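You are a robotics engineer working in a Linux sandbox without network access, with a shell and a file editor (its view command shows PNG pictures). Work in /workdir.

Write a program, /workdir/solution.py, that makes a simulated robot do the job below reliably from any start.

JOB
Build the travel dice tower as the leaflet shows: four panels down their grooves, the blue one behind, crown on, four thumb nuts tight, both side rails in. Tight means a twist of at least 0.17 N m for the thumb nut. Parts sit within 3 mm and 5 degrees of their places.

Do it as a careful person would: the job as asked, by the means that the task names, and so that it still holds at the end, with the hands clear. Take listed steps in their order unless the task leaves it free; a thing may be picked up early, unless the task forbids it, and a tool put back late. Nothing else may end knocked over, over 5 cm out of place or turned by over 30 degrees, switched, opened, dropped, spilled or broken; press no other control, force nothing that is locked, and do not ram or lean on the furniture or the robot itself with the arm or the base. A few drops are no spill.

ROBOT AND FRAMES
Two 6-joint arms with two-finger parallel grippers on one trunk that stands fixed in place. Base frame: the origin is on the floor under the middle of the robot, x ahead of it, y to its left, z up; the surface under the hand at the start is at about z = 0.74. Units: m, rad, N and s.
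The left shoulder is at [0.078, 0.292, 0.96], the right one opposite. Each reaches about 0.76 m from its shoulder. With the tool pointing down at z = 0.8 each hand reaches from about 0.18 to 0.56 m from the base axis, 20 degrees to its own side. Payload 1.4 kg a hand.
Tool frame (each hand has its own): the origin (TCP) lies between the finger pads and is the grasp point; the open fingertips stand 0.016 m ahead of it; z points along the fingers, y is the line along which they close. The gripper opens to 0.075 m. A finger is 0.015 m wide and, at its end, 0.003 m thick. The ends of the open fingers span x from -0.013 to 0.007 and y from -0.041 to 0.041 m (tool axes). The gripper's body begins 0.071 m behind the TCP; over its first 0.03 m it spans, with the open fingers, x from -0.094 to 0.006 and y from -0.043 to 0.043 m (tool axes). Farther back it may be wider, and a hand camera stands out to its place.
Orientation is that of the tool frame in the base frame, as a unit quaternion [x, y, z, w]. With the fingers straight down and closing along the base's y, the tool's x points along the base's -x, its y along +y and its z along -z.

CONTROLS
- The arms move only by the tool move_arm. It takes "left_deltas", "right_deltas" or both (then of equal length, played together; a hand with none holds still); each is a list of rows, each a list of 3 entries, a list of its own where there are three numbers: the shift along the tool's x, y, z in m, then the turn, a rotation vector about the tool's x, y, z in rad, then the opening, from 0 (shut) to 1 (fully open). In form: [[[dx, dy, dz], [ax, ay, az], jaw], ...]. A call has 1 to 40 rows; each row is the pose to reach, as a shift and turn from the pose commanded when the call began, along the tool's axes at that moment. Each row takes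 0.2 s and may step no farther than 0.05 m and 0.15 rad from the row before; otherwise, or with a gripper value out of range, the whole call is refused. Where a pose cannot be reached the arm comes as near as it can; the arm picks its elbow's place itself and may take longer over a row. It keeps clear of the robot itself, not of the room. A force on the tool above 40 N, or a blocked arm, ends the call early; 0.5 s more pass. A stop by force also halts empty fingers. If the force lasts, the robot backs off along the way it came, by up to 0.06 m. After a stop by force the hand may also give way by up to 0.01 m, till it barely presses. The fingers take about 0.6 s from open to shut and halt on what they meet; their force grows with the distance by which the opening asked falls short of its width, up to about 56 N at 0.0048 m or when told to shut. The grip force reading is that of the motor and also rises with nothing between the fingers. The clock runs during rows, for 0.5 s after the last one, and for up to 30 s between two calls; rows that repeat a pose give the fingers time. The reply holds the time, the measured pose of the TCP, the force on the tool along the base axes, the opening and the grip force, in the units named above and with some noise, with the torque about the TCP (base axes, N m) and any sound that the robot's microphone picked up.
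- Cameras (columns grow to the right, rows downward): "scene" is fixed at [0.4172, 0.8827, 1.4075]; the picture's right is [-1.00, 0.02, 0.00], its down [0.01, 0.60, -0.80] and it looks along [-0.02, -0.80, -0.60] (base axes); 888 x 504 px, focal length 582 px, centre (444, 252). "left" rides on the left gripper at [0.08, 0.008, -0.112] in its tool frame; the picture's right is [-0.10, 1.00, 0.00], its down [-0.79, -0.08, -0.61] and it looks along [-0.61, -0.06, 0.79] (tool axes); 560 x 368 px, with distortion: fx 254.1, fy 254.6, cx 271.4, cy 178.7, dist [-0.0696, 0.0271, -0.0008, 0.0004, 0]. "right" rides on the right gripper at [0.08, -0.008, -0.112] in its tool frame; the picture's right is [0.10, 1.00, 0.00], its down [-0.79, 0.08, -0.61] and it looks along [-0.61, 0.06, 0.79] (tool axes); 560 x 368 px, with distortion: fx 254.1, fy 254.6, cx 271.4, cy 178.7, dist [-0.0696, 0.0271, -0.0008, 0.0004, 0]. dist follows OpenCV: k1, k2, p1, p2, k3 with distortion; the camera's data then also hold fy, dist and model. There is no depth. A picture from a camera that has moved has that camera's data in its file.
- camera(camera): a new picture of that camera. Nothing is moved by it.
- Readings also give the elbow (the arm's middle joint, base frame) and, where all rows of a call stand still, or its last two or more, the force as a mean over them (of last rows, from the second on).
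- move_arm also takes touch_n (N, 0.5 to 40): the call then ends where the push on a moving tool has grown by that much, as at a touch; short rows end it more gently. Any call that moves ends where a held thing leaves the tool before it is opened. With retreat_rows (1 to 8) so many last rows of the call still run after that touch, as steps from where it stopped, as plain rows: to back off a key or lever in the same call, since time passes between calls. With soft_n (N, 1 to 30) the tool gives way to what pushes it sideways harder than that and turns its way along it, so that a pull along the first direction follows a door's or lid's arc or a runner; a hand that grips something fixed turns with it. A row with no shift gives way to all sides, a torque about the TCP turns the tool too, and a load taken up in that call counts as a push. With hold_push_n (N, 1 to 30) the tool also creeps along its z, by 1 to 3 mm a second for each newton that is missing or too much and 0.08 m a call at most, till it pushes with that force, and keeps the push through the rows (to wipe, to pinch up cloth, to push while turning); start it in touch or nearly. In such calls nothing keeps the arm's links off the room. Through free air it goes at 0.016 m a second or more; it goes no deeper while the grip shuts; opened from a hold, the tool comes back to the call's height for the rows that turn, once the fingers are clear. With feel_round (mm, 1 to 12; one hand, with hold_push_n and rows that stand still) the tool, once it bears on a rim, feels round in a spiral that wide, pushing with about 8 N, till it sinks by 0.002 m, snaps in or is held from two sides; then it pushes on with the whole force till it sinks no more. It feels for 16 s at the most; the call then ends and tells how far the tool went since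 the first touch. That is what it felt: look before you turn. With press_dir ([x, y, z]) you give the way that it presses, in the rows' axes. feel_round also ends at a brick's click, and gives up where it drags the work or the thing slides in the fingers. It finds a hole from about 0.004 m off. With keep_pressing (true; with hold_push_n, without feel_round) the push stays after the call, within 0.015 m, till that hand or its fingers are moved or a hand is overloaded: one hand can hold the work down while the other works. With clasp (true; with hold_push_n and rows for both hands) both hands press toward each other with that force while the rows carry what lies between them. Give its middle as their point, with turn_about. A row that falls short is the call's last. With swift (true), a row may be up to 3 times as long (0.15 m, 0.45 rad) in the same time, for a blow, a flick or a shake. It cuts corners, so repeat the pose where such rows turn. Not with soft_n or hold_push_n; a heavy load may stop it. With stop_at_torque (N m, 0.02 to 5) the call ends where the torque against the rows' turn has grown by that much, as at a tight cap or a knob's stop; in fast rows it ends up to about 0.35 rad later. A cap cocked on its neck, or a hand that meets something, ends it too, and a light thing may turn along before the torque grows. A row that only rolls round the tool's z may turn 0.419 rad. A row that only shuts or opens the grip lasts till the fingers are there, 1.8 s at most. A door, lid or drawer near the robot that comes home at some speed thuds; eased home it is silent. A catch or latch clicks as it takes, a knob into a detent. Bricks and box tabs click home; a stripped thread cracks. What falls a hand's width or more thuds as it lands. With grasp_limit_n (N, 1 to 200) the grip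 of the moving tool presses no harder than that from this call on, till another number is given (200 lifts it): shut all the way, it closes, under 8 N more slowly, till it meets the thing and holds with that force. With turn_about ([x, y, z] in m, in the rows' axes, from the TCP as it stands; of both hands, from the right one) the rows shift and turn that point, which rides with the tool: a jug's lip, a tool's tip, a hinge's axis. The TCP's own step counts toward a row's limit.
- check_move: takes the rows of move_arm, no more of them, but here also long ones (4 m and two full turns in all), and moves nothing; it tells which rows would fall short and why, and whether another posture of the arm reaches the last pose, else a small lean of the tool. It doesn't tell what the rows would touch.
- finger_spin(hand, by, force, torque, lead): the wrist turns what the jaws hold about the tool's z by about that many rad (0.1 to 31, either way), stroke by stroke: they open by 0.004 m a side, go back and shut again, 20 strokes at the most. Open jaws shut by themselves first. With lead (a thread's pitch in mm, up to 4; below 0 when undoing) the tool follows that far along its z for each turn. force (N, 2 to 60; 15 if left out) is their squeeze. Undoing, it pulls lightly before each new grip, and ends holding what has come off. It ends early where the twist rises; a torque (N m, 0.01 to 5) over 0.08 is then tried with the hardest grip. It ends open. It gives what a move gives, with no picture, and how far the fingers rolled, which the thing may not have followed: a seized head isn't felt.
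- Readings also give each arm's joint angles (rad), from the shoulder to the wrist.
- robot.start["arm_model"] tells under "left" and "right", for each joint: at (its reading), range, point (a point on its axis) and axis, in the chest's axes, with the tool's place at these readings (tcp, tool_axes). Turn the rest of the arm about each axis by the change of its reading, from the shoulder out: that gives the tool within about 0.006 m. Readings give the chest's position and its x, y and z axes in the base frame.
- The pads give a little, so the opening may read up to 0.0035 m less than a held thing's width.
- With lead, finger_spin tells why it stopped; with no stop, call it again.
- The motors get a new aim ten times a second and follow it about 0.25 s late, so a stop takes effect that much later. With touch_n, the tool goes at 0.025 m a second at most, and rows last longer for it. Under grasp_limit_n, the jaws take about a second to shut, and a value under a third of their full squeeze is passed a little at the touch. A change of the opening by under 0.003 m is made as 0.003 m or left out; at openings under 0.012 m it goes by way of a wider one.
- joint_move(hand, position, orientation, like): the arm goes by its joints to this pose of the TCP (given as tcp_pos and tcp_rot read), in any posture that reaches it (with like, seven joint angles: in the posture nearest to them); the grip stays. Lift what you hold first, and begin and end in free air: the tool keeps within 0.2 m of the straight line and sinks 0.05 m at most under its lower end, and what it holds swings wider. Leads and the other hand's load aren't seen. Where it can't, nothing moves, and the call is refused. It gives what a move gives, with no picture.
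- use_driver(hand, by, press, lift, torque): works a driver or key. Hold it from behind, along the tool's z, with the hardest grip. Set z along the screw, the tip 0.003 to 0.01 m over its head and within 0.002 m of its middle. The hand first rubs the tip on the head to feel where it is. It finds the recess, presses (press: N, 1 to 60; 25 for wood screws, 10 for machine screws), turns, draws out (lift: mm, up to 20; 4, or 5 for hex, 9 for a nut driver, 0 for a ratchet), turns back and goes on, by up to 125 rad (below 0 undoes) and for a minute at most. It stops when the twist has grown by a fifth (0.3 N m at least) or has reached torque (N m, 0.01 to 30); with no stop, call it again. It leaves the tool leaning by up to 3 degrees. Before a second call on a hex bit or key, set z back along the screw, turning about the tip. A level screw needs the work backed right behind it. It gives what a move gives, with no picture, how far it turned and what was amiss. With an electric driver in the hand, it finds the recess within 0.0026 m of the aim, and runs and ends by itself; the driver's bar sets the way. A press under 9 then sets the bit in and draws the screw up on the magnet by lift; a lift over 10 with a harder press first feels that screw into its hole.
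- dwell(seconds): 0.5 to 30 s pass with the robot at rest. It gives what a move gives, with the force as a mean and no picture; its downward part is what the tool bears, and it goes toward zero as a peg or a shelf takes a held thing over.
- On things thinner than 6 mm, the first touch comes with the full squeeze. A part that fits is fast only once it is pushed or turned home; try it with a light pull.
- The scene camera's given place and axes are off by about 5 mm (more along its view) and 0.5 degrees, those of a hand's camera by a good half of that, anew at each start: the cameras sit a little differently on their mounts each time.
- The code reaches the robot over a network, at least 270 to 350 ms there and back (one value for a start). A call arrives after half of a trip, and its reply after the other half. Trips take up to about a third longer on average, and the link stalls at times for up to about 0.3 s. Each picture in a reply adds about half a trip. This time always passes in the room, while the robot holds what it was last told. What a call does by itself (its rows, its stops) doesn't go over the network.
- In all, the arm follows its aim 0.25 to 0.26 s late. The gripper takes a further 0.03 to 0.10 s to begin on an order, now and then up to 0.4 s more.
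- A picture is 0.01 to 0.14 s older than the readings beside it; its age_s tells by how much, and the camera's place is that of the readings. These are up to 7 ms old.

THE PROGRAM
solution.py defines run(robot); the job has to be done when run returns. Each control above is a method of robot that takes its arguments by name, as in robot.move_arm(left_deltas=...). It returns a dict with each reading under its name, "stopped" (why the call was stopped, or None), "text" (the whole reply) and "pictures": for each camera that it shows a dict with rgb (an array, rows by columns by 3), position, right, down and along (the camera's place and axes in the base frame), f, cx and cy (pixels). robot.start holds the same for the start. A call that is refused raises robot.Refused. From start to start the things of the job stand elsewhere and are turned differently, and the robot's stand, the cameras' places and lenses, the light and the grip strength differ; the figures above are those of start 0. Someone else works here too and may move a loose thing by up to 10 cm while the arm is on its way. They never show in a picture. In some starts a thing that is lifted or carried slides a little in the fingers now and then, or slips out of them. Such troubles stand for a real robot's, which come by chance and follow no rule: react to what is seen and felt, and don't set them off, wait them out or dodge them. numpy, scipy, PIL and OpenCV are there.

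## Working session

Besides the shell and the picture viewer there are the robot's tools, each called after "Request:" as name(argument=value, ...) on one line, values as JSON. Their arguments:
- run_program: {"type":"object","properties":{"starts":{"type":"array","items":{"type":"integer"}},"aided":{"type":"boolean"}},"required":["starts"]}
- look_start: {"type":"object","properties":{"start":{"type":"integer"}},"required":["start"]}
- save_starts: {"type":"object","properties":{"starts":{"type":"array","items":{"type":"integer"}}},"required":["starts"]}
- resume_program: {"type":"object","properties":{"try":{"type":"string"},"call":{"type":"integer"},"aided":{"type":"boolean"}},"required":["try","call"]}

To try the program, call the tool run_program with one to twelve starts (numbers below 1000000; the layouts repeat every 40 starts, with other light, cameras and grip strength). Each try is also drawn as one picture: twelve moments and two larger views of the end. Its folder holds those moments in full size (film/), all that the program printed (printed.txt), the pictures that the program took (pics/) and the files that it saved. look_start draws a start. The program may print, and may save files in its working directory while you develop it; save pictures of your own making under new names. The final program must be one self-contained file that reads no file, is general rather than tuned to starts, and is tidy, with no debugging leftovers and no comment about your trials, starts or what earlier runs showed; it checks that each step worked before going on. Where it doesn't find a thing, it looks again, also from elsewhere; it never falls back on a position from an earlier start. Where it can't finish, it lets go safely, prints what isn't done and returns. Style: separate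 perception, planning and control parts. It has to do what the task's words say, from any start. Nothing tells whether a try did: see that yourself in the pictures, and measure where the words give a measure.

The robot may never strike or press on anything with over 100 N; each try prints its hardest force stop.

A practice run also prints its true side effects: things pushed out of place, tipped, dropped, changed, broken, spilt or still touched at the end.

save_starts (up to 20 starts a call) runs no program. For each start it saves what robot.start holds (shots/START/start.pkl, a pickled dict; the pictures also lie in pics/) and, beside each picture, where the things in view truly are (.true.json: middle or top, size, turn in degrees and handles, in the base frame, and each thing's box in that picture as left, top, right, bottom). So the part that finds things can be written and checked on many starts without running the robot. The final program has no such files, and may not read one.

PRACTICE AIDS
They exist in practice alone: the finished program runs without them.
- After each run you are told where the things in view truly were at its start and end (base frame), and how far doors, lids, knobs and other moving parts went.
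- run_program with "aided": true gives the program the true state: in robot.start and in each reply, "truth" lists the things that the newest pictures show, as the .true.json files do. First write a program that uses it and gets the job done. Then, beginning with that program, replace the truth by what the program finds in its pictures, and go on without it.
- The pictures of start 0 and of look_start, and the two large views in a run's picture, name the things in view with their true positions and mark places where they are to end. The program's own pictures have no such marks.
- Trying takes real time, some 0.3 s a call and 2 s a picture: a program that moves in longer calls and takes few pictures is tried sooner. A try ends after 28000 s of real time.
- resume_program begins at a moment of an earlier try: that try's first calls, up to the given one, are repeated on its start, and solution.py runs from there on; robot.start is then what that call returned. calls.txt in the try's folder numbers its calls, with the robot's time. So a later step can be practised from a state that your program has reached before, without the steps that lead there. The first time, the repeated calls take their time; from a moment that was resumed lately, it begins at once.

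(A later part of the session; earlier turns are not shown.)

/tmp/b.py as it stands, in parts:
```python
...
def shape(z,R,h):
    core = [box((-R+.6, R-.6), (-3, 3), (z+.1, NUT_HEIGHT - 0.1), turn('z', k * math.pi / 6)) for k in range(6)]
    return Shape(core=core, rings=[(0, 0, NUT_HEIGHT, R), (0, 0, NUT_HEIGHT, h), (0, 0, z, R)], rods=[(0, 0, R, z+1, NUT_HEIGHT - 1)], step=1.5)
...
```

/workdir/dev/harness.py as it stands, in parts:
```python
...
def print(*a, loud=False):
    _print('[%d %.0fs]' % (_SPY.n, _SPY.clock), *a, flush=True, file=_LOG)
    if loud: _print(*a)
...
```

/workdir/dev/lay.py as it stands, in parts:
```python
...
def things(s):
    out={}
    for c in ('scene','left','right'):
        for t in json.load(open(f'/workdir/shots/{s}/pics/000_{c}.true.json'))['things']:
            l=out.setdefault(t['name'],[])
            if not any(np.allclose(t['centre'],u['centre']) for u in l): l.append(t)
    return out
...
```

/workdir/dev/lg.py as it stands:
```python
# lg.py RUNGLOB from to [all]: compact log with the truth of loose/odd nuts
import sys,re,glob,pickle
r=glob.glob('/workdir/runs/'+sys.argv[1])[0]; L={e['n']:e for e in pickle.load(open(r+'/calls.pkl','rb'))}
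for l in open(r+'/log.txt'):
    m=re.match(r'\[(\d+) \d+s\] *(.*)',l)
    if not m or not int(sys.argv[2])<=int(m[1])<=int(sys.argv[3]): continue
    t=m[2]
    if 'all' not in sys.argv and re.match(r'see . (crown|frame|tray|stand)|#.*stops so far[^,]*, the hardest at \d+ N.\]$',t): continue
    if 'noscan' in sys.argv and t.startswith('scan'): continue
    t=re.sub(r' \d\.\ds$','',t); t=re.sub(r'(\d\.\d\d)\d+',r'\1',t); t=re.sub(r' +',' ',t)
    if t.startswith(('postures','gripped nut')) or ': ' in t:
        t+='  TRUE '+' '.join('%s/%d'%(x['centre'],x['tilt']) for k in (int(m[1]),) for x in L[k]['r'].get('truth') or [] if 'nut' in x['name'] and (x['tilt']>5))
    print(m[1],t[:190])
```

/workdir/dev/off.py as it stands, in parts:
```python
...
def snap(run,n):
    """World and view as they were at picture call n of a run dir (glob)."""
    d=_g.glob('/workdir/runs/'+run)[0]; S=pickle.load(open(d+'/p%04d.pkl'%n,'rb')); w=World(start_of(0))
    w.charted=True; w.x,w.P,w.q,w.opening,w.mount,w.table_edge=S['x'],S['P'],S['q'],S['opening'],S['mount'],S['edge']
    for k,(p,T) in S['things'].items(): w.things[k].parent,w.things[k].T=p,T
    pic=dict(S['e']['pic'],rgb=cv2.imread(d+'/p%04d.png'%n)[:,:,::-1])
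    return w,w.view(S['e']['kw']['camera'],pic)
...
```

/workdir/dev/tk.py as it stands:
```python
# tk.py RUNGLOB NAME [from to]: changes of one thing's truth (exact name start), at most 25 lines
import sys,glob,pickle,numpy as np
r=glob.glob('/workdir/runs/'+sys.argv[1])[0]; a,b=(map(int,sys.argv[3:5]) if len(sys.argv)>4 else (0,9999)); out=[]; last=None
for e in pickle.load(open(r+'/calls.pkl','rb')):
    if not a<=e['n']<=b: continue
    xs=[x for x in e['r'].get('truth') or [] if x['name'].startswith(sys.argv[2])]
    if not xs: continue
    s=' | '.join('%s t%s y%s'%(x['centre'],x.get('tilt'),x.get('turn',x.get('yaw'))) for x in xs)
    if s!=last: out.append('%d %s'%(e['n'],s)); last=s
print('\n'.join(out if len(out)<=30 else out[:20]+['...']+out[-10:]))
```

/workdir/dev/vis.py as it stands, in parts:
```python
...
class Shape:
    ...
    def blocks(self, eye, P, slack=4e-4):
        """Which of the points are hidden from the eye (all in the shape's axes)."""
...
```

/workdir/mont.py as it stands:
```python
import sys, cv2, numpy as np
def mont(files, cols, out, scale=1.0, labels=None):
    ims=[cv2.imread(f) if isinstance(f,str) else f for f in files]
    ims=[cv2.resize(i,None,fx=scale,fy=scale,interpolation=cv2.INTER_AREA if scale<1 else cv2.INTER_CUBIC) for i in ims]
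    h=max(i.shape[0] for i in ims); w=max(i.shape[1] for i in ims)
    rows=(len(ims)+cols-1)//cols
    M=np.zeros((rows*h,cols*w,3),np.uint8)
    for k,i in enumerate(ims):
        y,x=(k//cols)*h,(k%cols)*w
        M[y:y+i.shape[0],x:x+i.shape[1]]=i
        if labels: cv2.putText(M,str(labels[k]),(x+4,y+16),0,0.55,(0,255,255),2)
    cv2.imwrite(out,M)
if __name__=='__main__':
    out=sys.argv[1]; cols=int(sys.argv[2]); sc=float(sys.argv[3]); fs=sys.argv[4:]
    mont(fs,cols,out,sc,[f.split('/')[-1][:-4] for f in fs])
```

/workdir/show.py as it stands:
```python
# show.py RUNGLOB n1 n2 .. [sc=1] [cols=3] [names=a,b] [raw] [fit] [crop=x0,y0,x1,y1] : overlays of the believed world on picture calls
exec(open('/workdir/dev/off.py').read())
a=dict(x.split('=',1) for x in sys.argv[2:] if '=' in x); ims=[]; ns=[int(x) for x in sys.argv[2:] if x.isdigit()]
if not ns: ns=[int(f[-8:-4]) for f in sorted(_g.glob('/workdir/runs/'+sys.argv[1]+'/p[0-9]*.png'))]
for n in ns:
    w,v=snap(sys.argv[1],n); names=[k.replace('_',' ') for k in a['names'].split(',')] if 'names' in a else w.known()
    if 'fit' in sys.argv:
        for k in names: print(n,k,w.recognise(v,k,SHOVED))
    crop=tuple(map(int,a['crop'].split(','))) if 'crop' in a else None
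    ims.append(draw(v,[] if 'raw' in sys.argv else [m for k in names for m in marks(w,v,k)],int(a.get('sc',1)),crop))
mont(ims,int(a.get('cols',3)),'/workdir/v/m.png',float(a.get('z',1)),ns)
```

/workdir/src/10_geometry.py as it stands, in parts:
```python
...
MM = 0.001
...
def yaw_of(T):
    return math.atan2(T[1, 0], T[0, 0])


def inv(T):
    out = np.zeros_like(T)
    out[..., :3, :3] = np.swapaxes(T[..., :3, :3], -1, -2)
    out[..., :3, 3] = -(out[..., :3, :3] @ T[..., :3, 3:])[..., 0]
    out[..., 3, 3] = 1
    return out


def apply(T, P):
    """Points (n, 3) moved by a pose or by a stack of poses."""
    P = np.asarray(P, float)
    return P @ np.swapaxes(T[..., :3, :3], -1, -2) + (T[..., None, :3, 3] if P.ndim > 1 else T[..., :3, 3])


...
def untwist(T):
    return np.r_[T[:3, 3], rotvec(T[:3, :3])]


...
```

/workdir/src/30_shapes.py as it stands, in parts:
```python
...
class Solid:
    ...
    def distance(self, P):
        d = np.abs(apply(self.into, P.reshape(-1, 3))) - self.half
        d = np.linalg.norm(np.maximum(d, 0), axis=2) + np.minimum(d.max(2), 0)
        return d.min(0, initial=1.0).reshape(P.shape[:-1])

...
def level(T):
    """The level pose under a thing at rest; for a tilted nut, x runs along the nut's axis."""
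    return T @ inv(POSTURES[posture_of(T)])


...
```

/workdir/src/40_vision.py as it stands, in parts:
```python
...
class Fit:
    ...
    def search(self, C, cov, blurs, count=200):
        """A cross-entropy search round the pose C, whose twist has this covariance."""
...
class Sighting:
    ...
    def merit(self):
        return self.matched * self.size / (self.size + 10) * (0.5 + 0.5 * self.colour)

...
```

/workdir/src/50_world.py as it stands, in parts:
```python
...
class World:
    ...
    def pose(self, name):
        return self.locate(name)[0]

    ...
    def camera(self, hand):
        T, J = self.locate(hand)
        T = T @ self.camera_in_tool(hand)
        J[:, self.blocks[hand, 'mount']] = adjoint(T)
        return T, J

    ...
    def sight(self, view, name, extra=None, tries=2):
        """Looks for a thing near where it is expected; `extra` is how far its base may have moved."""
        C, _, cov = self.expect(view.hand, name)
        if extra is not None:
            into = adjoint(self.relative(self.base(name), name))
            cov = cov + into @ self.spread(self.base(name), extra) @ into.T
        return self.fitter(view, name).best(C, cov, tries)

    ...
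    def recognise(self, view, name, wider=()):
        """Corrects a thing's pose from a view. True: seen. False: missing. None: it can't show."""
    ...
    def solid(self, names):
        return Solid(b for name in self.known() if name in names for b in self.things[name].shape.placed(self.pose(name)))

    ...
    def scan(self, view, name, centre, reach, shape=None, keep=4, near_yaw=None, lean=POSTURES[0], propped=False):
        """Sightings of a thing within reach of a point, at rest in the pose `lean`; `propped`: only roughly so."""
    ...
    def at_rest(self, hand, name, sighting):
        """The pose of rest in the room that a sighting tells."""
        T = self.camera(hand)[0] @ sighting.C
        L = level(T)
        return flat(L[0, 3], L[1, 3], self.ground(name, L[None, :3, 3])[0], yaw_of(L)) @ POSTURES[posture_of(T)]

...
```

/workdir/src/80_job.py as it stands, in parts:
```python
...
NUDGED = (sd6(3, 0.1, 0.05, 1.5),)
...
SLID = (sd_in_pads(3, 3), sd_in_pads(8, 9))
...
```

View /workdir/v/m.png

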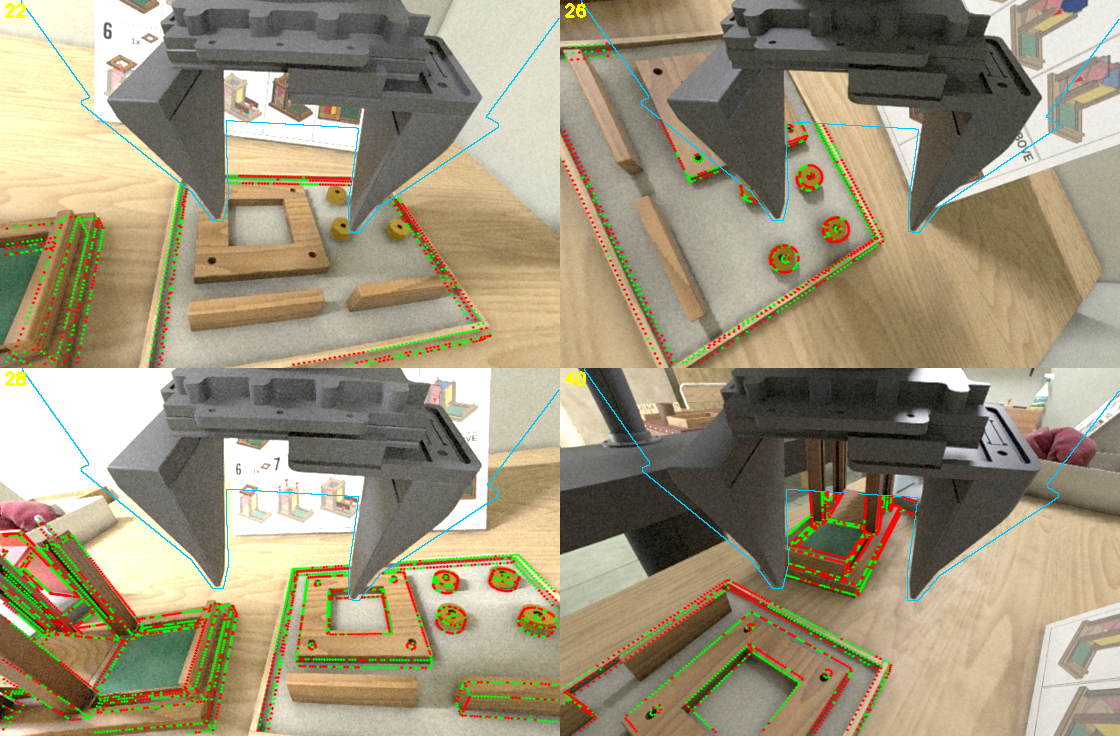

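```bash
cd /workdir && cat > /tmp/t.py <<'EOF'
exec(open('/workdir/dev/off.py').read())
for n in [(22,28,32,36,40),(42,44,48,52,62)][int(sys.argv[1])]:
    w,v=snap('033_start190',n); w.recognise(v,'tray',NUDGED); w.recognise(v,'frame',NUDGED)
    for s in w.scan(v,'rail 2',np.array([0.36,-0.16]),0.16,keep=8)[:2]:
        T=level(w.at_rest('right','rail 2',s)); th=w.things['rail 2']; R=w.camera('right')[0]@s.C
        foot = apply(T, th.shape.points * (0.8, 0.8, 0) + (0, 0, 4 * MM))
        print(n,'%.2f c%.2f'%(s.merit(),s.colour),R[:3,3],round(math.degrees(yaw_of(T))),(w.solid(w.things).distance(foot) < 0.5 * MM).mean(), w.pose('tray')[:3,3])
print({k:w.x[b]*1000 for k,b in w.blocks.items() if k[1] in('mount','tool','zero','sag')})
EOF
(python /tmp/t.py 0 > /tmp/a.txt 2>&1 &  python /tmp/t.py 1 > /tmp/b.txt 2>&1; wait); cat /tmp/a.txt /tmp/b.txt | cut -c1-900
```

```text
22 0.87 c1.00 [ 0.336 -0.12   0.746] 96 0.0 [ 0.412 -0.181  0.74 ]
22 0.58 c0.77 [ 0.476 -0.123  0.747] 96 0.0 [ 0.412 -0.181  0.74 ]
28 0.77 c1.00 [ 0.34  -0.116  0.741] 95 1.0 [ 0.412 -0.179  0.74 ]
28 0.55 c1.00 [ 0.34  -0.045  0.746] 5 0.5 [ 0.412 -0.179  0.74 ]
32 0.56 c1.00 [ 0.44  -0.178  0.746] 5 0.5367647058823529 [ 0.413 -0.181  0.74 ]
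32 0.46 c1.00 [ 0.461 -0.119  0.746] 96 0.7205882352941176 [ 0.413 -0.181  0.74 ]
36 0.81 c1.00 [ 0.34  -0.126  0.74 ] 96 1.0 [ 0.412 -0.182  0.739]
36 0.58 c0.60 [ 0.488 -0.189  0.746] 96 0.5257352941176471 [ 0.412 -0.182  0.739]
40 0.65 c0.83 [ 0.335 -0.144  0.746] 95 1.0 [ 0.412 -0.183  0.739]
40 0.64 c1.00 [ 0.329 -0.127  0.741] 95 1.0 [ 0.412 -0.183  0.739]
{('left', 'zero'): array([ -3.855,  15.726,  -9.763,  17.746, -30.54 ,  -4.396]), ('left', 'sag'): array([0.51 , 8.381]), ('left', 'tool'): array([ 0.396,  0.439,  0.137, -0.196, -0.902, -0.236]), ('left', 'mount'): array([-0.821, -0.816, -0.929, -3.262, -0.111,  0.524]), ('right', 'zero'): array([ -0.776,  58.548, -12.371, -14.776,  18.737,  33.509]), ('right', 'sag'): array([ 0.48 , 12.942]), ('right', 'tool'): array([ 0.948,  1.014, -0.786,  0.495,  1.703, -0.332]), ('right', 'mount'): array([-1.402,  2.095,  1.142,  1.917, -2.699, -0.177])}
42 0.82 c1.00 [ 0.337 -0.116  0.739] 95 1.0 [ 0.411 -0.183  0.739]
42 0.81 c1.00 [ 0.337 -0.117  0.74 ] 95 1.0 [ 0.411 -0.183  0.739]
44 0.81 c1.00 [ 0.335 -0.129  0.74 ] 95 1.0 [ 0.411 -0.184  0.739]
44 0.78 c1.00 [ 0.335 -0.126  0.74 ] 96 1.0 [ 0.411 -0.184  0.739]
48 0.80 c1.00 [ 0.337 -0.118  0.74 ] 95 1.0 [ 0.411 -0.184  0.739]
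48 0.67 c1.00 [ 0.338 -0.034  0.74 ] 13 0.0 [ 0.411 -0.184  0.739]
52 0.63 c0.83 [ 0.333 -0.091  0.74 ] 95 1.0 [ 0.411 -0.184  0.739]
52 0.62 c1.00 [ 0.358 -0.054  0.74 ] 5 0.5073529411764706 [ 0.411 -0.184  0.739]
62 0.65 c0.86 [ 0.339 -0.099  0.741] 95 1.0 [ 0.41  -0.184  0.739]
62 0.61 c0.99 [ 0.439 -0.04   0.74 ] 5 0.49264705882352944 [ 0.41  -0.184  0.739]
{('left', 'zero'): array([ -2.738,  18.204, -10.354,  17.504, -29.495,  -2.19 ]), ('left', 'sag'): array([0.4  , 8.287]), ('left', 'tool'): array([ 0.429,  0.445,  0.142, -0.196, -0.841, -0.257]), ('left', 'mount'): array([-0.828, -0.794, -0.933, -3.073, -0.073,  0.475]), ('right', 'zero'): array([ -6.632,  49.574, -16.94 ,  -8.08 ,  15.998,  29.926]), ('right', 'sag'): array([ 0.578, 13.454]), ('right', 'tool'): array([ 1.258,  0.676, -0.802,  0.732,  1.218, -0.052]), ('right', 'mount'): array([-1.252,  2.019,  1.069,  1.113, -3.744, -0.034])}
```

```bash
cd /workdir && python dev/tk.py 033_start190 "blue" 230 357 | cut -c1-150 | head -70; python show.py 033_start190 239 242 243 246 249 259 cols=2 sc=1
```

```text
230 [0.428, 0.455, 0.815] t0 y-93.0
237 [0.429, 0.455, 0.815] t1 y-93.0
238 [0.425, 0.454, 0.844] t1 y-93.0
240 [0.364, 0.146, 0.968] t4 y104.0
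241 [0.364, 0.146, 0.968] t4 y103.0
247 [0.364, 0.145, 0.968] t4 y103.0
253 [0.362, 0.145, 0.963] t4 y101.0
257 [0.337, 0.149, 0.966] t5 y102.0
258 [0.335, 0.149, 0.966] t5 y102.0
262 [0.333, 0.149, 0.976] t5 y102.0
263 [0.333, 0.149, 0.977] t5 y102.0
265 [0.359, 0.147, 0.967] t7 y99.0
271 [0.359, 0.147, 0.966] t7 y99.0
276 [0.431, 0.451, 0.853] t2 y-92.0
278 [0.426, 0.45, 0.836] t0 y-89.0
279 [0.426, 0.45, 0.837] t0 y-89.0
280 [0.425, 0.45, 0.838] t0 y-89.0
281 [0.426, 0.45, 0.833] t0 y-89.0
282 [0.423, 0.449, 0.833] t1 y-89.0
283 [0.425, 0.449, 0.833] t1 y-90.0
...
317 [0.351, 0.18, 1.033] t54 y101.0
318 [0.352, 0.18, 1.033] t54 y101.0
329 [0.427, 0.431, 0.918] t61 y-90.0
331 [0.424, 0.43, 0.903] t61 y-89.0
332 [0.427, 0.432, 0.902] t60 y-89.0
333 [0.426, 0.431, 0.901] t60 y-88.0
334 [0.425, 0.431, 0.903] t60 y-89.0
335 [0.428, 0.431, 0.881] t60 y-89.0
336 [0.379, 0.447, 0.77] t90 y-174.0
337 [0.379, 0.447, 0.768] t90 y-174.0
```

View /workdir/v/m.png

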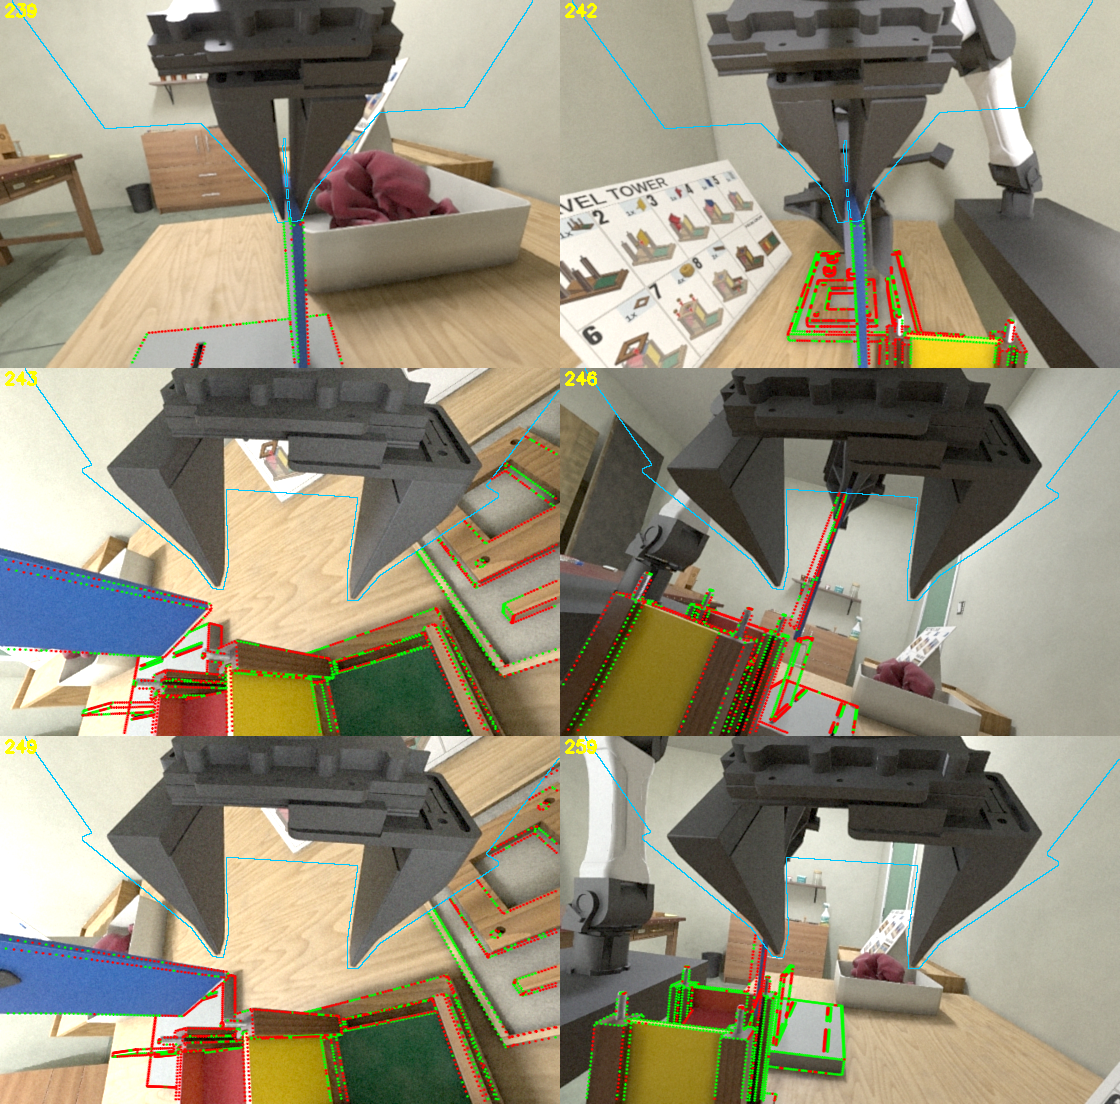

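```bash
cd /workdir && python dev/lg.py 033_start190 260 340 | cut -c1-150 | grep -v "scan\|tray\|stand" | head -60; cat > /tmp/t.py <<'EOF'
exec(open('/workdir/dev/off.py').read())
for n in (239,242,243,245,246,248,249,255,256,258,259,260):
    w,v=snap('033_start190',n); w.recognise(v,'frame',NUDGED); H=w.things['blue'].T
    s=w.sight(v,'blue',SLID[1]); F=inv(w.pose('left'))@w.camera(v.hand)[0]@s.C
    if n==239: H0=H; print('grip',inv(H)[:3,3],inv(H)[:3,2],w.opening)
    f=lambda T: untwist(T@inv(H0))*np.r_[[1000]*3,[57.3]*3]
    print(n,v.hand,'prior',f(H).round(1),'fit',f(F).round(1),'%.2f'%s.merit())
EOF
python /tmp/t.py
```

```text
260 see l blue True (0.75 n112 c0.8 s32) moved 5.8 3.3
261 see r blue True (0.53 n47 c1.0 s4) moved 0.7 0.3
261 watch [35.13 -4.62 8.92 0.05 0.21 -0.01] doubt 5.90
262 fit the blue: the blue is not seen well enough over its seat  TRUE 
266 see l blue True (0.73 n115 c0.8 s5) moved 0.1 0.3
267 see r blue True (0.70 n135 c1.0 s17) moved 15.6 6.1
267 watch [46.07 18.03 9.76 -0.01 0.15 -0.00] doubt 2.53
269 see l blue True (0.72 n109 c0.9 s6) moved 0.3 0.1
270 see r blue True (0.66 n101 c0.6 s15) moved 2.2 1.0
270 watch [43.61 18.28 8.91 0.00 0.15 0.00] doubt 1.75
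272 see l blue True (0.70 n111 c0.8 s2) moved 0.2 0.0
273 see r blue True (0.71 n110 c1.0 s74) moved 6.6 6.4
273 watch [37.05 20.09 3.38 0.11 0.14 -0.00] doubt 2.28
273 fit the blue: the blue cannot be seen well enough over the frame  TRUE 
277 see l blue True (0.92 n121 c1.0 s90) moved 7.1 3.8
285 see l blue True (0.69 n154 c0.9 s37) moved 5.7 3.1
289 gripped blue 0.00 [-0.00 0. 0.00 -0.00 -0.00 -0.00]
291 see l blue True (0.70 n121 c0.6 s2) moved 0.4 0.3
294 see l blue True (0.67 n119 c0.7 s2) moved 0.5 0.1
295 see r blue True (0.80 n165 c1.0 s18) moved 6.0 0.3
295 watch [40.28 21.53 6.06 0.08 0.17 0.00] doubt 0.76
297 see l blue True (0.59 n123 c0.7 s0) moved 0.0 0.0
298 see r blue True (0.61 n181 c1.0 s6) moved 0.7 0.1
298 watch [30.89 -4.88 9.66 0.10 0.15 -0.00] doubt 0.55
301 steer [38.5 -2. -4. 0.1 0.16] -> [37.72 -0.26 -4.77 0.09 0.16 -0.00] [1.0, -0.5, 0.0]
302 steer [43.5 0. -4. 0.1 0.08] -> [37.46 3.95 -4.22 0.11 0.07 -0.01] [2.7, -1.1, -0.2]
303 steer [43.5 0. -4. 0.1 0.08] -> [36.78 0.62 -4.31 0.11 0.07 -0.00] [2.3, -0.3, -0.1]
304 steer [43.5 0. -4. 0.1 0.08] -> [42.49 6.23 -5.21 0.10 0.08 -0.01] [2.8, -0.5, 1.0]
305 steer [ 40. 0. -16. 0. 0.] -> [ 38.54 4.36 -15.87 0.00 -0.00 -0.01] [1.6, 0.1, 0.3]
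306 steer [ 39.5 0. -70.87] -> [ 1.19 10.57 -44.33 0.11 -0.01 -0.05] [-2.5, -3.8, 12.1]
307 steer [ 39.5 0. -99.33] -> [-12.50 11.81 -63.21 0.15 -0.02 -0.05] [-2.9, -4.1, 18.0]
308 TRUE MOVE tower frame [ 0.28 0.08 0.82 -0.09 0. ] -> [ 0.29 0.09 0.82 -0.08 0. ]
308 steer [ 39.5 0. -118.21] -> [-12.70 17.81 -93.55 0.14 -0.03 -0.06] [-1.4, -4.8, 10.9]
309 TRUE MOVE tower frame [ 0.29 0.09 0.82 -0.08 0. ] -> [ 0.29 0.10 0.82 -0.08 0. ]
309 steer [ 39.5 0. -139.5] -> [ 26.92 18.10 -110.07 0.04 0.00 -0.06] [-2.0, 4.4, 17.9]
310 steer [ 39.5 0. -139.5] -> [ 29.28 17.11 -111.01 0.04 0.00 -0.05] [-1.9, 3.6, 18.2]
312 see l blue False (0.16 n110 c0.1 s4) (0.44 n102 c0.1 s538) (0.48 n95 c0.2 s599) moved 0.0 0.0
312 entered [False, False] [[-47.46 -17.25 26.29]
313 fit the blue: the blue did not go in  TRUE 
319 see l blue False (0.14 n123 c0.2 s1) (0.43 n111 c0.2 s432) (0.51 n92 c0.3 s500) moved 0.0 0.0
320 see r blue False (0.16 n170 c0.2 s1) (0.16 n156 c0.2 s68) (0.16 n127 c0.1 s324) moved 0.0 0.0
320 watch [20.33 19.21 8.86 0.09 0.15 0.00] doubt 2.14
322 see l blue False (0.15 n121 c0.1 s3) (0.42 n113 c0.2 s474) (0.49 n90 c0.2 s534) moved 0.0 0.0
323 see r blue False (0.06 n73 c0.0 s0) (0.08 n75 c0.1 s48) (0.10 n58 c0.1 s153) moved 0.0 0.0
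323 watch [16.12 19.29 8.76 0.09 0.15 0.00] doubt 0.94
325 see l blue False (0.15 n123 c0.1 s2) (0.41 n113 c0.2 s472) (0.42 n123 c0.2 s479) moved 0.0 0.0
326 see r blue False (0.03 n153 c0.2 s1) (0.06 n153 c0.2 s44) (0.10 n136 c0.3 s1402) moved 0.0 0.0
326 watch [15.97 19.26 8.74 0.09 0.15 0.00] doubt 0.89
326 fit the blue: the blue cannot be seen well enough over the frame  TRUE 
330 see l blue False (0.11 n122 c0.2 s4) (0.40 n111 c0.3 s489) (0.42 n140 c0.3 s379) moved 0.0 0.0
339 see l blue False (0.19 n129 c0.0 s25) (0.20 n131 c0.0 s26) moved 0.0 0.0
339 fit the blue: the blue is not where it was  TRUE 
grip [-0.001  0.     0.132] [-0.564  0.    -0.826] {'left': 0.004, 'right': 0.075}
239 left prior [0. 0. 0. 0. 0. 0.] fit [-3.9 -3.7  9.3  2.1 -2.2  3.4] 0.92
242 left prior [-0.9 -2.8  0.7  2.2 -1.2  3. ] fit [  0.4  -2.6  -6.    2.3 -10.1   3.1] 0.90
243 right prior [-0.7 -2.8  0.   2.3 -3.   3. ] fit [ 7.3 -3.5 20.9  1.   0.2  1.6] 0.57
245 left prior [-6.9 -2.8 -0.5  1.8 -0.7  1.5] fit [ 4.2 -2.7  5.2  2.3 -9.1  3. ] 0.86
246 right prior [-8.1 -2.8  0.3  2.2 -0.5  2.4] fit [-1.9  0.1  2.  -0.  11.9  1.1] 0.82
248 left prior [-8.1 -1.2  1.7  0.6  0.2  2.2] fit [ 3.9 -2.8  8.6  2.2 -7.5  3.1] 0.84
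249 right prior [-5.4 -2.6  1.5  2.2 -2.1  3. ] fit [-5.2 -1.9 -0.1  0.7 -0.3  1.2] 0.78
255 left prior [-8.1 -2.6 -0.8  1.6 -1.   1.5] fit [-2.8 -2.7 -3.9  2.2 -7.1  3.1] 0.92
256 right prior [-10.1  -2.8  -0.3   2.2  -1.    2.4] fit [ 9.2  0.1 -0.8 -0.6  2.7  0.7] 0.90
258 left prior [-10.8  -3.2   0.8   1.9  -0.3   2.9] fit [-6.4 -3.  -2.2  1.9  4.1  3.3] 0.89
259 right prior [-10.9  -3.2   0.9   1.9  -0.2   3. ] fit [-10.7   0.5  31.3  -0.2  12.4   0.2] 0.55
260 left prior [-10.7  -2.5   3.1  -0.7  -0.6   1.7] fit [ 0.2  0.1  4.  -0.5  1.9 -0.1] 0.77
```

```bash
cd /workdir && cat dev/pins.py; python dev/pins.py "031_*" "033_*" | cut -c1-170 | tail -100 | awk '{print}' | head -100
```

```text
# pins.py RUNGLOB..: panel insertions: contact reach, sweeps, values after the corner step and at the end, true frame motion
import sys,re,glob,pickle,numpy as np
for r in sorted(sum([glob.glob('/workdir/runs/'+g) for g in sys.argv[1:]],[])):
    try: L=pickle.load(open(r+'/calls.pkl','rb'))
    except Exception: continue
    fr={}; f=None
    for e in L:
        for x in e['r'].get('truth') or []:
            if x['name']=='tower frame': f=x['centre'][:2]+[x['yaw']]
        fr[e['n']]=f
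    cur=None; rows=[]
    def flush():
        if cur and rows and f:
            k=[i for i,(n,c,v) in enumerate(rows) if abs(c[2]+16)<0.1 and abs(c[0]-40)<0.1]
            d=np.array(fr[rows[-1][0]])-fr[rows[0][0]-1]
            print(r[-11:],'%-6s'%cur,'touch %.1f'%rows[0][2][0],'sweeps',' '.join('%.1f'%v[0] for n,c,v in rows[1:k[0] if k else None]),'| corner',*(['%.1f %.1f %.1f y%.2f'%tuple(rows[k[0]][2][[0,1,2,4]])] if k else []),
                  '| end %.1f %.1f y%.2f'%tuple(rows[-1][2][[0,1,4]]),'| frame %.0f %.0f %.0f'%(d[0]*1e3,d[1]*1e3,d[2]))
    for l in open(r+'/log.txt'):
        m=re.match(r'\[(\d+) \d+s\] *(.*)',l)
        if not m: continue
        t=m[2]
        if t.startswith('=====') or t.startswith('fit the'):
            flush(); rows=[]; mm=re.search(r'fit the (yellow|red|blue|clear)',t); cur=mm and mm[1]
        s=re.match(r'steer \[(.*?)\] -> \[(.*?)\]',t)
        if s and cur: rows.append((int(m[1]),np.array(s[1].split(),float),np.array(s[2].split(),float)))
031_start53 yellow touch 35.0 sweeps 39.6 | corner 39.2 0.5 -14.4 y-0.01 | end 38.0 -0.2 y-0.01 | frame 0 0 0
031_start53 red    touch 34.1 sweeps 39.0 | corner 39.1 0.7 -15.2 y0.01 | end 38.0 0.8 y0.00 | frame 0 0 0
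031_start53 blue   touch 34.8 sweeps 39.3 | corner 39.0 0.6 -12.7 y0.00 | end 38.2 0.9 y0.00 | frame 0 0 0
031_start53 clear  touch 32.0 sweeps 37.1 | corner 37.0 0.3 -14.9 y0.00 | end 36.7 0.8 y-0.00 | frame 0 0 0
031_start58 yellow touch 36.2 sweeps 41.3 | corner 39.9 -0.2 -14.9 y-0.01 | end 40.5 -1.1 y-0.00 | frame 0 0 0
031_start58 red    touch 33.6 sweeps 38.3 | corner 38.4 0.5 -17.3 y0.00 | end 38.2 0.3 y0.00 | frame 0 0 0
031_start58 blue   touch 36.7 sweeps 41.4 | corner 39.4 2.1 -11.1 y0.00 | end 39.3 1.8 y0.00 | frame 0 0 0
031_start58 clear  touch 32.8 sweeps 33.5 37.0 | corner 37.4 -1.1 -13.7 y-0.00 | end 37.3 -1.1 y-0.01 | frame 0 0 0
031_start61 yellow touch 35.3 sweeps 39.7 | corner 38.5 -1.5 -14.5 y0.00 | end 39.3 -5.1 y0.00 | frame 0 0 0
031_start61 red    touch 34.9 sweeps 39.8 | corner 38.4 0.9 -14.7 y0.01 | end 40.0 2.6 y0.00 | frame 0 0 0
031_start61 blue   touch 36.5 sweeps 40.5 | corner 39.9 0.8 -15.5 y0.00 | end 40.9 0.5 y0.00 | frame 0 0 0
031_start61 clear  touch 34.4 sweeps 35.4 37.5 | corner 36.4 -2.0 -12.5 y0.03 | end 34.5 -1.9 y0.03 | frame 9 6 7
031_start62 yellow touch 35.8 sweeps 39.9 | corner 39.0 0.4 -14.3 y-0.00 | end 38.3 1.1 y0.00 | frame 0 0 0
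031_start62 red    touch 34.2 sweeps 38.9 | corner 38.5 0.5 -15.0 y0.00 | end 37.2 -0.2 y0.00 | frame 0 0 0
031_start62 blue   touch 35.6 sweeps 40.2 | corner 38.9 1.3 -14.4 y-0.00 | end 38.2 2.8 y-0.00 | frame 0 0 0
031_start62 clear  touch 37.2 sweeps 38.8 | corner 39.0 -1.0 -16.6 y-0.00 | end 40.0 -1.7 y-0.00 | frame 0 0 0
031_start63 yellow touch 35.9 sweeps 40.3 | corner 39.7 -0.7 -15.8 y0.00 | end 39.9 -0.3 y-0.00 | frame 0 0 0
031_start63 red    touch 34.6 sweeps 39.2 | corner 39.2 0.5 -13.8 y0.00 | end 39.4 0.4 y-0.00 | frame 0 0 0
031_start63 blue   touch 36.1 sweeps 39.4 | corner 37.8 -1.4 -13.1 y-0.00 | end 38.9 -2.9 y0.00 | frame 0 0 0
031_start63 clear  touch 34.7 sweeps 39.7 | corner 38.0 1.5 -14.4 y0.00 | end 39.6 1.1 y-0.00 | frame 0 0 0
031_start64 yellow touch 36.3 sweeps 39.6 | corner 39.1 0.4 -15.5 y-0.01 | end 38.8 0.8 y-0.00 | frame 0 0 0
031_start64 red    touch 34.0 sweeps 39.0 | corner 39.3 0.0 -15.9 y0.00 | end 36.7 -0.4 y-0.00 | frame 0 0 0
031_start64 blue   touch 33.8 sweeps 37.7 | corner 37.3 -0.1 -15.8 y-0.00 | end 35.2 1.1 y-0.00 | frame 0 0 0
031_start64 clear  touch 37.3 sweeps 41.0 | corner 41.1 -0.2 -16.8 y-0.00 | end 42.5 0.4 y-0.00 | frame 0 0 0
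031_start67 yellow touch 35.6 sweeps 39.6 | corner 40.4 0.6 -14.9 y0.00 | end 38.6 -0.0 y0.00 | frame 0 0 0
031_start67 red    touch 33.8 sweeps 38.4 | corner 38.0 -0.3 -14.6 y0.00 | end 37.1 -1.4 y-0.00 | frame 0 0 0
031_start67 blue   touch 37.3 sweeps 41.5 | corner 40.2 -0.0 -14.3 y0.00 | end 40.6 -0.2 y0.00 | frame 0 0 0
031_start67 clear  touch 36.1 sweeps 39.3 | corner 39.6 -0.1 -16.4 y-0.00 | end 40.8 -1.1 y-0.00 | frame 0 -1 0
031_start69 yellow touch 34.7 sweeps 38.6 | corner 38.7 -0.9 -17.0 y-0.00 | end 38.7 -1.0 y-0.00 | frame 0 0 0
031_start69 red    touch 33.5 sweeps 38.1 | corner 38.2 0.7 -14.4 y-0.01 | end 37.2 -0.0 y-0.00 | frame 0 0 0
031_start69 blue   touch 35.7 sweeps 40.1 | corner 38.5 0.8 -14.5 y-0.00 | end 38.0 0.3 y0.00 | frame 0 0 0
031_start69 clear  touch 36.7 sweeps 39.6 | corner 40.1 -0.3 -15.9 y0.00 | end 40.4 -0.5 y-0.00 | frame 0 0 0
031_start72 yellow touch 35.2 sweeps 39.0 | corner 38.9 -0.2 -14.3 y0.00 | end 38.6 -0.3 y0.00 | frame 0 0 0
031_start72 red    touch 34.1 sweeps 38.9 | corner 38.3 0.3 -14.1 y0.00 | end 38.3 -0.8 y-0.00 | frame 0 0 0
031_start72 blue   touch 34.8 sweeps 39.0 | corner 37.2 -1.6 -11.4 y-0.01 | end 36.5 -2.0 y-0.01 | frame 0 0 0
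031_start72 clear  touch 36.7 sweeps 40.9 | corner 40.5 -0.3 -15.6 y0.00 | end 40.1 -0.2 y-0.00 | frame 0 0 0
031_start74 yellow touch 35.1 sweeps 39.6 | corner 38.8 0.2 -13.1 y-0.01 | end 38.9 0.7 y-0.00 | frame 0 0 0
031_start74 red    touch 34.1 sweeps 39.1 | corner 38.2 0.8 -14.1 y0.00 | end 36.3 -0.7 y0.00 | frame 0 0 0
031_start74 blue   touch 37.3 sweeps 41.6 | corner 39.1 -1.2 -13.4 y-0.00 | end 38.5 -0.8 y0.00 | frame 0 0 0
031_start74 clear  touch 37.1 sweeps 41.4 | corner 41.0 0.6 -15.8 y0.00 | end 41.1 -0.4 y0.01 | frame 0 0 0
031_start76 yellow touch 37.4 sweeps 40.9 | corner 39.9 -0.1 -12.0 y-0.01 | end 40.7 -0.3 y-0.01 | frame 0 0 0
031_start76 red    touch 35.7 sweeps 39.8 | corner 40.1 0.0 -16.1 y-0.00 | end 37.5 0.4 y0.00 | frame 0 0 0
031_start76 blue   touch 35.6 sweeps 36.3 36.0 40.3 | corner 37.3 2.0 -11.4 y-0.00 | end 36.1 2.7 y-0.00 | frame 0 0 0
031_start76 clear  touch 36.4 sweeps 39.7 | corner 39.3 -0.5 -17.6 y-0.00 | end 40.3 -1.3 y-0.00 | frame 0 0 0
031_start77 yellow touch 35.4 sweeps 40.0 | corner 38.0 0.3 -14.0 y-0.00 | end 37.9 1.4 y-0.00 | frame 0 0 0
031_start77 red    touch 35.6 sweeps 39.6 | corner 39.8 -0.1 -18.1 y0.01 | end 42.6 -0.4 y0.00 | frame 0 0 0
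031_start77 blue   touch 37.3 sweeps 41.8 | corner 40.0 -0.3 -13.9 y-0.01 | end 40.2 -0.5 y-0.00 | frame 0 0 0
031_start77 clear  touch 34.6 sweeps 39.3 | corner 38.9 0.8 -14.3 y-0.00 | end 38.8 1.2 y-0.00 | frame 0 0 0
33_start160 yellow touch 36.3 sweeps 39.9 | corner 39.5 0.5 -14.1 y0.00 | end 39.6 0.9 y0.00 | frame 0 0 0
33_start160 red    touch 33.9 sweeps 38.8 | corner 38.6 -0.2 -14.8 y0.01 | end 38.1 -0.7 y0.00 | frame 0 0 0
33_start160 blue   touch 35.3 sweeps 39.9 | corner 38.5 -0.0 -15.5 y-0.00 | end 37.9 0.4 y0.00 | frame 0 0 0
33_start160 clear  touch 35.1 sweeps 39.7 | corner 38.5 0.2 -15.6 y0.00 | end 39.0 -1.0 y-0.00 | frame 0 0 0
33_start162 yellow touch 36.5 sweeps 40.9 | corner 39.6 0.4 -13.8 y-0.01 | end 39.8 0.3 y-0.00 | frame 0 0 0
33_start162 red    touch 35.3 sweeps 35.9 35.4 40.6 | corner 39.8 0.8 -15.2 y0.00 | end 39.0 1.2 y-0.00 | frame 0 0 0
33_start162 blue   touch 35.3 sweeps 39.4 | corner 38.2 1.3 -14.2 y-0.00 | end 37.7 2.0 y-0.00 | frame 0 0 0
33_start162 clear  touch 36.6 sweeps 39.0 | corner 38.3 -0.6 -14.6 y0.00 | end 37.8 -0.3 y-0.00 | frame 0 0 0
33_start167 yellow touch 35.1 sweeps 39.7 | corner 38.8 0.6 -15.0 y-0.01 | end 38.6 -0.2 y-0.00 | frame 0 0 0
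33_start167 red    touch 34.8 sweeps 39.7 | corner 39.3 0.1 -13.1 y0.00 | end 37.8 -0.2 y0.00 | frame 0 0 0
33_start167 blue   touch 35.0 sweeps 39.7 | corner 38.4 0.1 -14.4 y0.01 | end 38.3 2.0 y0.00 | frame 0 0 0
33_start167 clear  touch 36.8 sweeps 40.2 | corner 39.8 -1.3 -14.8 y0.00 | end 40.2 -1.9 y0.00 | frame 0 0 0
33_start168 yellow touch 35.0 sweeps 39.6 | corner 38.3 -0.1 -13.6 y-0.01 | end 38.3 1.8 y-0.00 | frame 0 0 0
33_start168 red    touch 34.7 sweeps 39.7 | corner 38.9 0.7 -14.4 y-0.00 | end 38.3 -0.9 y0.00 | frame 0 0 0
33_start168 blue   touch 34.1 sweeps 38.5 | corner 37.8 0.6 -16.3 y-0.00 | end 36.7 -0.5 y-0.00 | frame 0 0 0
33_start168 clear  touch 32.2 sweeps 37.1 | corner 37.1 0.2 -14.8 y0.00 | end 36.1 -1.2 y-0.00 | frame 0 0 0
33_start172 yellow touch 35.6 sweeps 40.0 | corner 39.1 0.1 -12.9 y-0.01 | end 38.7 -0.9 y-0.00 | frame 0 0 0
33_start172 red    touch 34.2 sweeps 39.6 | corner 39.0 0.2 -14.7 y0.00 | end 39.4 0.2 y-0.00 | frame 0 0 0
33_start172 blue   touch 35.7 sweeps 40.0 | corner 38.4 -0.7 -12.6 y0.01 | end 38.8 -0.5 y0.01 | frame 0 0 0
33_start172 clear  touch 33.0 sweeps 37.7 | corner 37.2 0.2 -14.8 y0.01 | end 36.8 -0.2 y0.00 | frame 0 0 0
33_start176 yellow touch 35.9 sweeps 40.4 | corner 39.8 0.3 -15.1 y-0.00 | end 40.1 0.2 y0.00 | frame 0 0 0
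33_start176 red    touch 35.5 sweeps 40.2 | corner 39.8 0.1 -16.0 y0.00 | end 39.6 0.1 y-0.00 | frame 0 0 0
33_start176 blue   touch 34.7 sweeps 39.0 | corner 37.7 0.4 -14.0 y0.00 | end 37.6 -0.2 y0.01 | frame 0 0 0
33_start176 clear  touch 32.6 sweeps 36.8 | corner 36.4 -0.3 -13.9 y0.00 | end 35.7 -1.9 y-0.00 | frame 0 0 0
33_start181 yellow touch 34.7 sweeps 38.6 | corner 38.3 0.7 -14.0 y-0.01 | end 36.3 2.7 y0.01 | frame 0 0 0
33_start181 red    touch 34.0 sweeps 39.1 | corner 38.3 0.5 -15.9 y0.00 | end 36.9 -1.3 y-0.00 | frame 0 0 0
33_start181 blue   touch 35.1 sweeps 39.7 | corner 38.9 -0.3 -14.2 y-0.00 | end 38.7 1.1 y0.00 | frame 0 0 0
33_start181 clear  touch 33.5 sweeps 38.0 | corner 37.6 0.9 -15.1 y0.00 | end 38.3 -0.1 y-0.01 | frame 0 0 0
33_start188 yellow touch 36.5 sweeps 40.5 | corner 39.9 -0.1 -15.5 y-0.00 | end 38.7 -0.1 y0.00 | frame 0 0 0
33_start188 red    touch 33.4 sweeps 38.7 | corner 37.7 1.4 -13.7 y-0.00 | end 36.7 -1.3 y-0.01 | frame 0 0 0
33_start188 blue   touch 36.2 sweeps 40.6 | corner 39.6 1.4 -12.1 y-0.00 | end 37.6 3.0 y0.00 | frame 0 0 0
33_start188 clear  touch 32.9 sweeps 38.5 | corner 37.7 -1.4 -15.4 y-0.00 | end 36.4 -1.6 y-0.01 | frame 0 0 0
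33_start189 yellow touch 36.9 sweeps 40.4 | corner 40.2 0.3 -15.5 y-0.00 | end 40.0 -1.2 y-0.00 | frame 0 0 0
33_start189 red    touch 33.8 sweeps 38.4 | corner 38.1 1.8 -15.4 y-0.00 | end 36.9 1.8 y-0.00 | frame 0 0 0
33_start189 blue   touch 35.3 sweeps 40.1 | corner 39.2 -1.7 -15.0 y-0.00 | end 39.2 -0.5 y-0.00 | frame 0 0 0
33_start189 clear  touch 35.7 sweeps 40.0 | corner 40.0 1.5 -16.2 y0.00 | end 40.0 1.0 y0.01 | frame 0 0 0
33_start190 yellow touch 34.6 sweeps 38.8 | corner 38.8 -0.5 -17.3 y-0.01 | end 38.7 -1.1 y-0.00 | frame 0 0 0
33_start190 red    touch 34.4 sweeps 38.9 | corner 38.6 0.4 -15.8 y0.00 | end 37.3 0.3 y-0.00 | frame 0 0 0
33_start190 blue   touch 37.7 sweeps 37.5 36.8 42.5 | corner 38.5 4.4 -15.9 y-0.00 | end 29.3 17.1 y0.01 | frame 1 19 2
33_start195 yellow touch 34.8 sweeps 39.3 | corner 37.9 0.1 -12.8 y-0.01 | end 38.1 0.2 y-0.00 | frame 0 0 0
33_start195 red    touch 33.7 sweeps 38.1 | corner 38.1 1.5 -14.3 y0.00 | end 37.7 0.4 y0.00 | frame 0 0 0
33_start195 blue   touch 34.2 sweeps 34.9 34.8 38.4 | corner 36.2 0.0 -11.0 y-0.01 | end 34.6 0.8 y-0.01 | frame 0 1 1
33_start195 clear  touch 36.7 sweeps 40.3 | corner 39.5 -1.6 -13.1 y0.00 | end 39.6 -3.2 y0.00 | frame 0 0 0
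33_start198 yellow touch 35.1 sweeps 39.9 | corner 39.1 -0.2 -14.7 y-0.00 | end 38.9 0.4 y-0.00 | frame 0 0 0
33_start198 red    touch 34.3 sweeps 38.6 | corner 38.6 0.3 -15.3 y0.01 | end 37.9 -0.4 y0.00 | frame 0 0 0
33_start198 blue   touch 34.6 sweeps 38.8 | corner 38.2 -0.5 -17.0 y-0.00 | end 37.2 0.1 y-0.00 | frame 0 0 0
33_start198 clear  touch 32.0 sweeps 36.8 | corner 36.3 0.1 -15.1 y0.00 | end 35.3 0.1 y-0.00 | frame 0 0 0
```

```bash
cd /workdir && python - <<'EOF'
import glob,re
for d in sorted(glob.glob('runs/028_*')+glob.glob('runs/031_*')+glob.glob('runs/033_*')):
    held=None; out=[]
    for l in open(d+'/log.txt'):
        m=re.search(r'\] gripped (\w+( \d)?) ',l)
        if m: held=m[1]
        if 'seated' in l or '=====' in l: held=None
        m=re.search(r'\[(\d+) .*see (\w) (.*?) (True|False) (.*) moved (\S+) (\S+)',l)
        if m and held and m[3]==held:
            s=[int(x) for x in re.findall(r' s(-?\d+)\)',m[5])]
            if m[4]=='True' and s and s[-1]>40: out.append('%s:%s %s s%d %s/%s'%(m[1],m[2],held,s[-1],m[6],m[7]))
    print(d[5:],'; '.join(out))
EOF
```

```text
028_start41 176:r crown s458 5.5/0.8; 254:r nut 3 s194 4.4/0.9
028_start46 
028_start48 
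028_start50 
028_start54 
028_start56 
028_start60 
028_start80 
031_start53 
031_start58 
031_start61 254:r nut 1 s164 2.8/1.6
031_start62 165:r crown s205 2.2/1.9; 287:r nut 4 s44 2.8/2.3
031_start63 
031_start64 
031_start67 
031_start69 173:r crown s152 2.5/1.3; 594:l rail 1 s140 12.1/4.3
031_start72 
031_start74 102:l red s124 3.3/2.0
031_start76 
031_start77 
033_start160 120:r blue s41 1.6/1.6
033_start162 
033_start167 
033_start168 
033_start172 
033_start176 
033_start181 
033_start188 182:r crown s780 6.0/2.6
033_start189 282:r nut 2 s253 4.2/15.5
033_start190 239:l blue s96 5.2/3.9; 243:r blue s51 4.0/2.8; 246:r blue s142 5.0/1.7; 248:l blue s107 4.7/2.9; 249:r blue s42 3.7/1.9; 259:r blue s223 4.9/3.0; 273:r blue s74 6.6/6.4; 277:l blue s90 7.1/3.8
033_start195 122:l blue s96 4.1/3.7; 129:r blue s116 5.7/2.8; 259:r nut 2 s65 3.0/2.1
033_start198 
```

```bash
cd /workdir && python dev/tk.py 033_start190 "blue" 283 313 | cut -c1-150 | tr '\n' ';'; python dev/tk.py 033_start190 "tower" 200 313 | cut -c1-150 | tr '\n' ';'; cat > /tmp/t.py <<'EOF'
exec(open('/workdir/dev/off.py').read())
for n in (232,239,285,291,297,312):
    w,v=snap('033_start190',n); T=w.pose('blue'); F=w.pose('frame')
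    print(n,apply(T,w.things['blue'].shape.middle),round(math.degrees(yaw_of(T)),1),'frame',F[:3,3],round(math.degrees(yaw_of(F)),1),(w.x[w.blocks['left','mount']]*1000).round(1),(w.x[w.blocks['left','tool']]*1000).round(1))
EOF
python /tmp/t.py;  python show.py 033_start190 285 291 295 297 298 312 cols=2 sc=1
```

```text
283 [0.425, 0.449, 0.833] t1 y-90.0;284 [0.425, 0.449, 0.833] t0 y-90.0;289 [0.426, 0.449, 0.833] t1 y-90.0;290 [0.425, 0.448, 0.861] t2 y-90.0;292 [0.361, 0.152, 0.985] t6 y99.0;296 [0.334, 0.144, 0.989] t7 y98.0;299 [0.335, 0.144, 0.975] t7 y98.0;300 [0.335, 0.144, 0.976] t7 y99.0;301 [0.337, 0.15, 0.975] t7 y98.0;302 [0.338, 0.152, 0.976] t8 y93.0;303 [0.336, 0.152, 0.976] t8 y94.0;304 [0.341, 0.157, 0.974] t7 y94.0;305 [0.337, 0.145, 0.961] t2 y89.0;306 [0.338, 0.132, 0.95] t15 y90.0;307 [0.338, 0.13, 0.944] t29 y91.0;308 [0.343, 0.134, 0.931] t51 y93.0;309 [0.344, 0.165, 0.915] t57 y96.0;310 [0.344, 0.167, 0.914] t57 y96.0;312 [0.344, 0.168, 0.914] t58 y96.0;313 [0.341, 0.168, 1.035] t58 y96.0;200 [0.289, 0.086, 0.827] t0 y-90.0;308 [0.293, 0.098, 0.827] t0 y-89.0;309 [0.29, 0.105, 0.827] t0 y-88.0;232 [0.428 0.459 0.815] -92.5 frame [0.29  0.092 0.74 ] -90.0 [-0.6 -0.4 -1.5 -1.5 -1.3  0.7] [ 1.   1.1 -1.1  0.  -0.4 -0.7]
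239 [0.424 0.459 0.845] -92.3 frame [0.29  0.091 0.74 ] -90.0 [-0.6 -0.4 -1.6 -1.6 -1.4  0.7] [ 1.   1.  -1.1  0.1 -0.5 -0.7]
285 [0.428 0.459 0.815] -92.5 frame [0.29  0.091 0.741] -90.2 [-0.6 -0.6 -1.6 -3.4 -0.5  2.3] [ 1.   0.8 -1.5  1.  -1.1 -0.5]
291 [0.424 0.463 0.844] -89.5 frame [0.29  0.091 0.741] -90.2 [-0.6 -0.6 -1.6 -3.5 -0.6  2.3] [ 1.   0.8 -1.5  1.1 -1.1 -0.5]
297 [0.335 0.143 0.973] 98.8 frame [0.29  0.091 0.74 ] -90.2 [-0.5 -0.6 -1.4 -3.5 -1.3  2.6] [ 1.1  0.8 -1.6  1.  -0.7 -0.6]
312 [0.348 0.14  0.85 ] 90.3 frame [0.29  0.091 0.74 ] -90.2 [-0.5 -0.6 -1.4 -3.4 -1.3  2.4] [ 1.2  0.8 -1.6  1.1 -0.6 -0.6]
```

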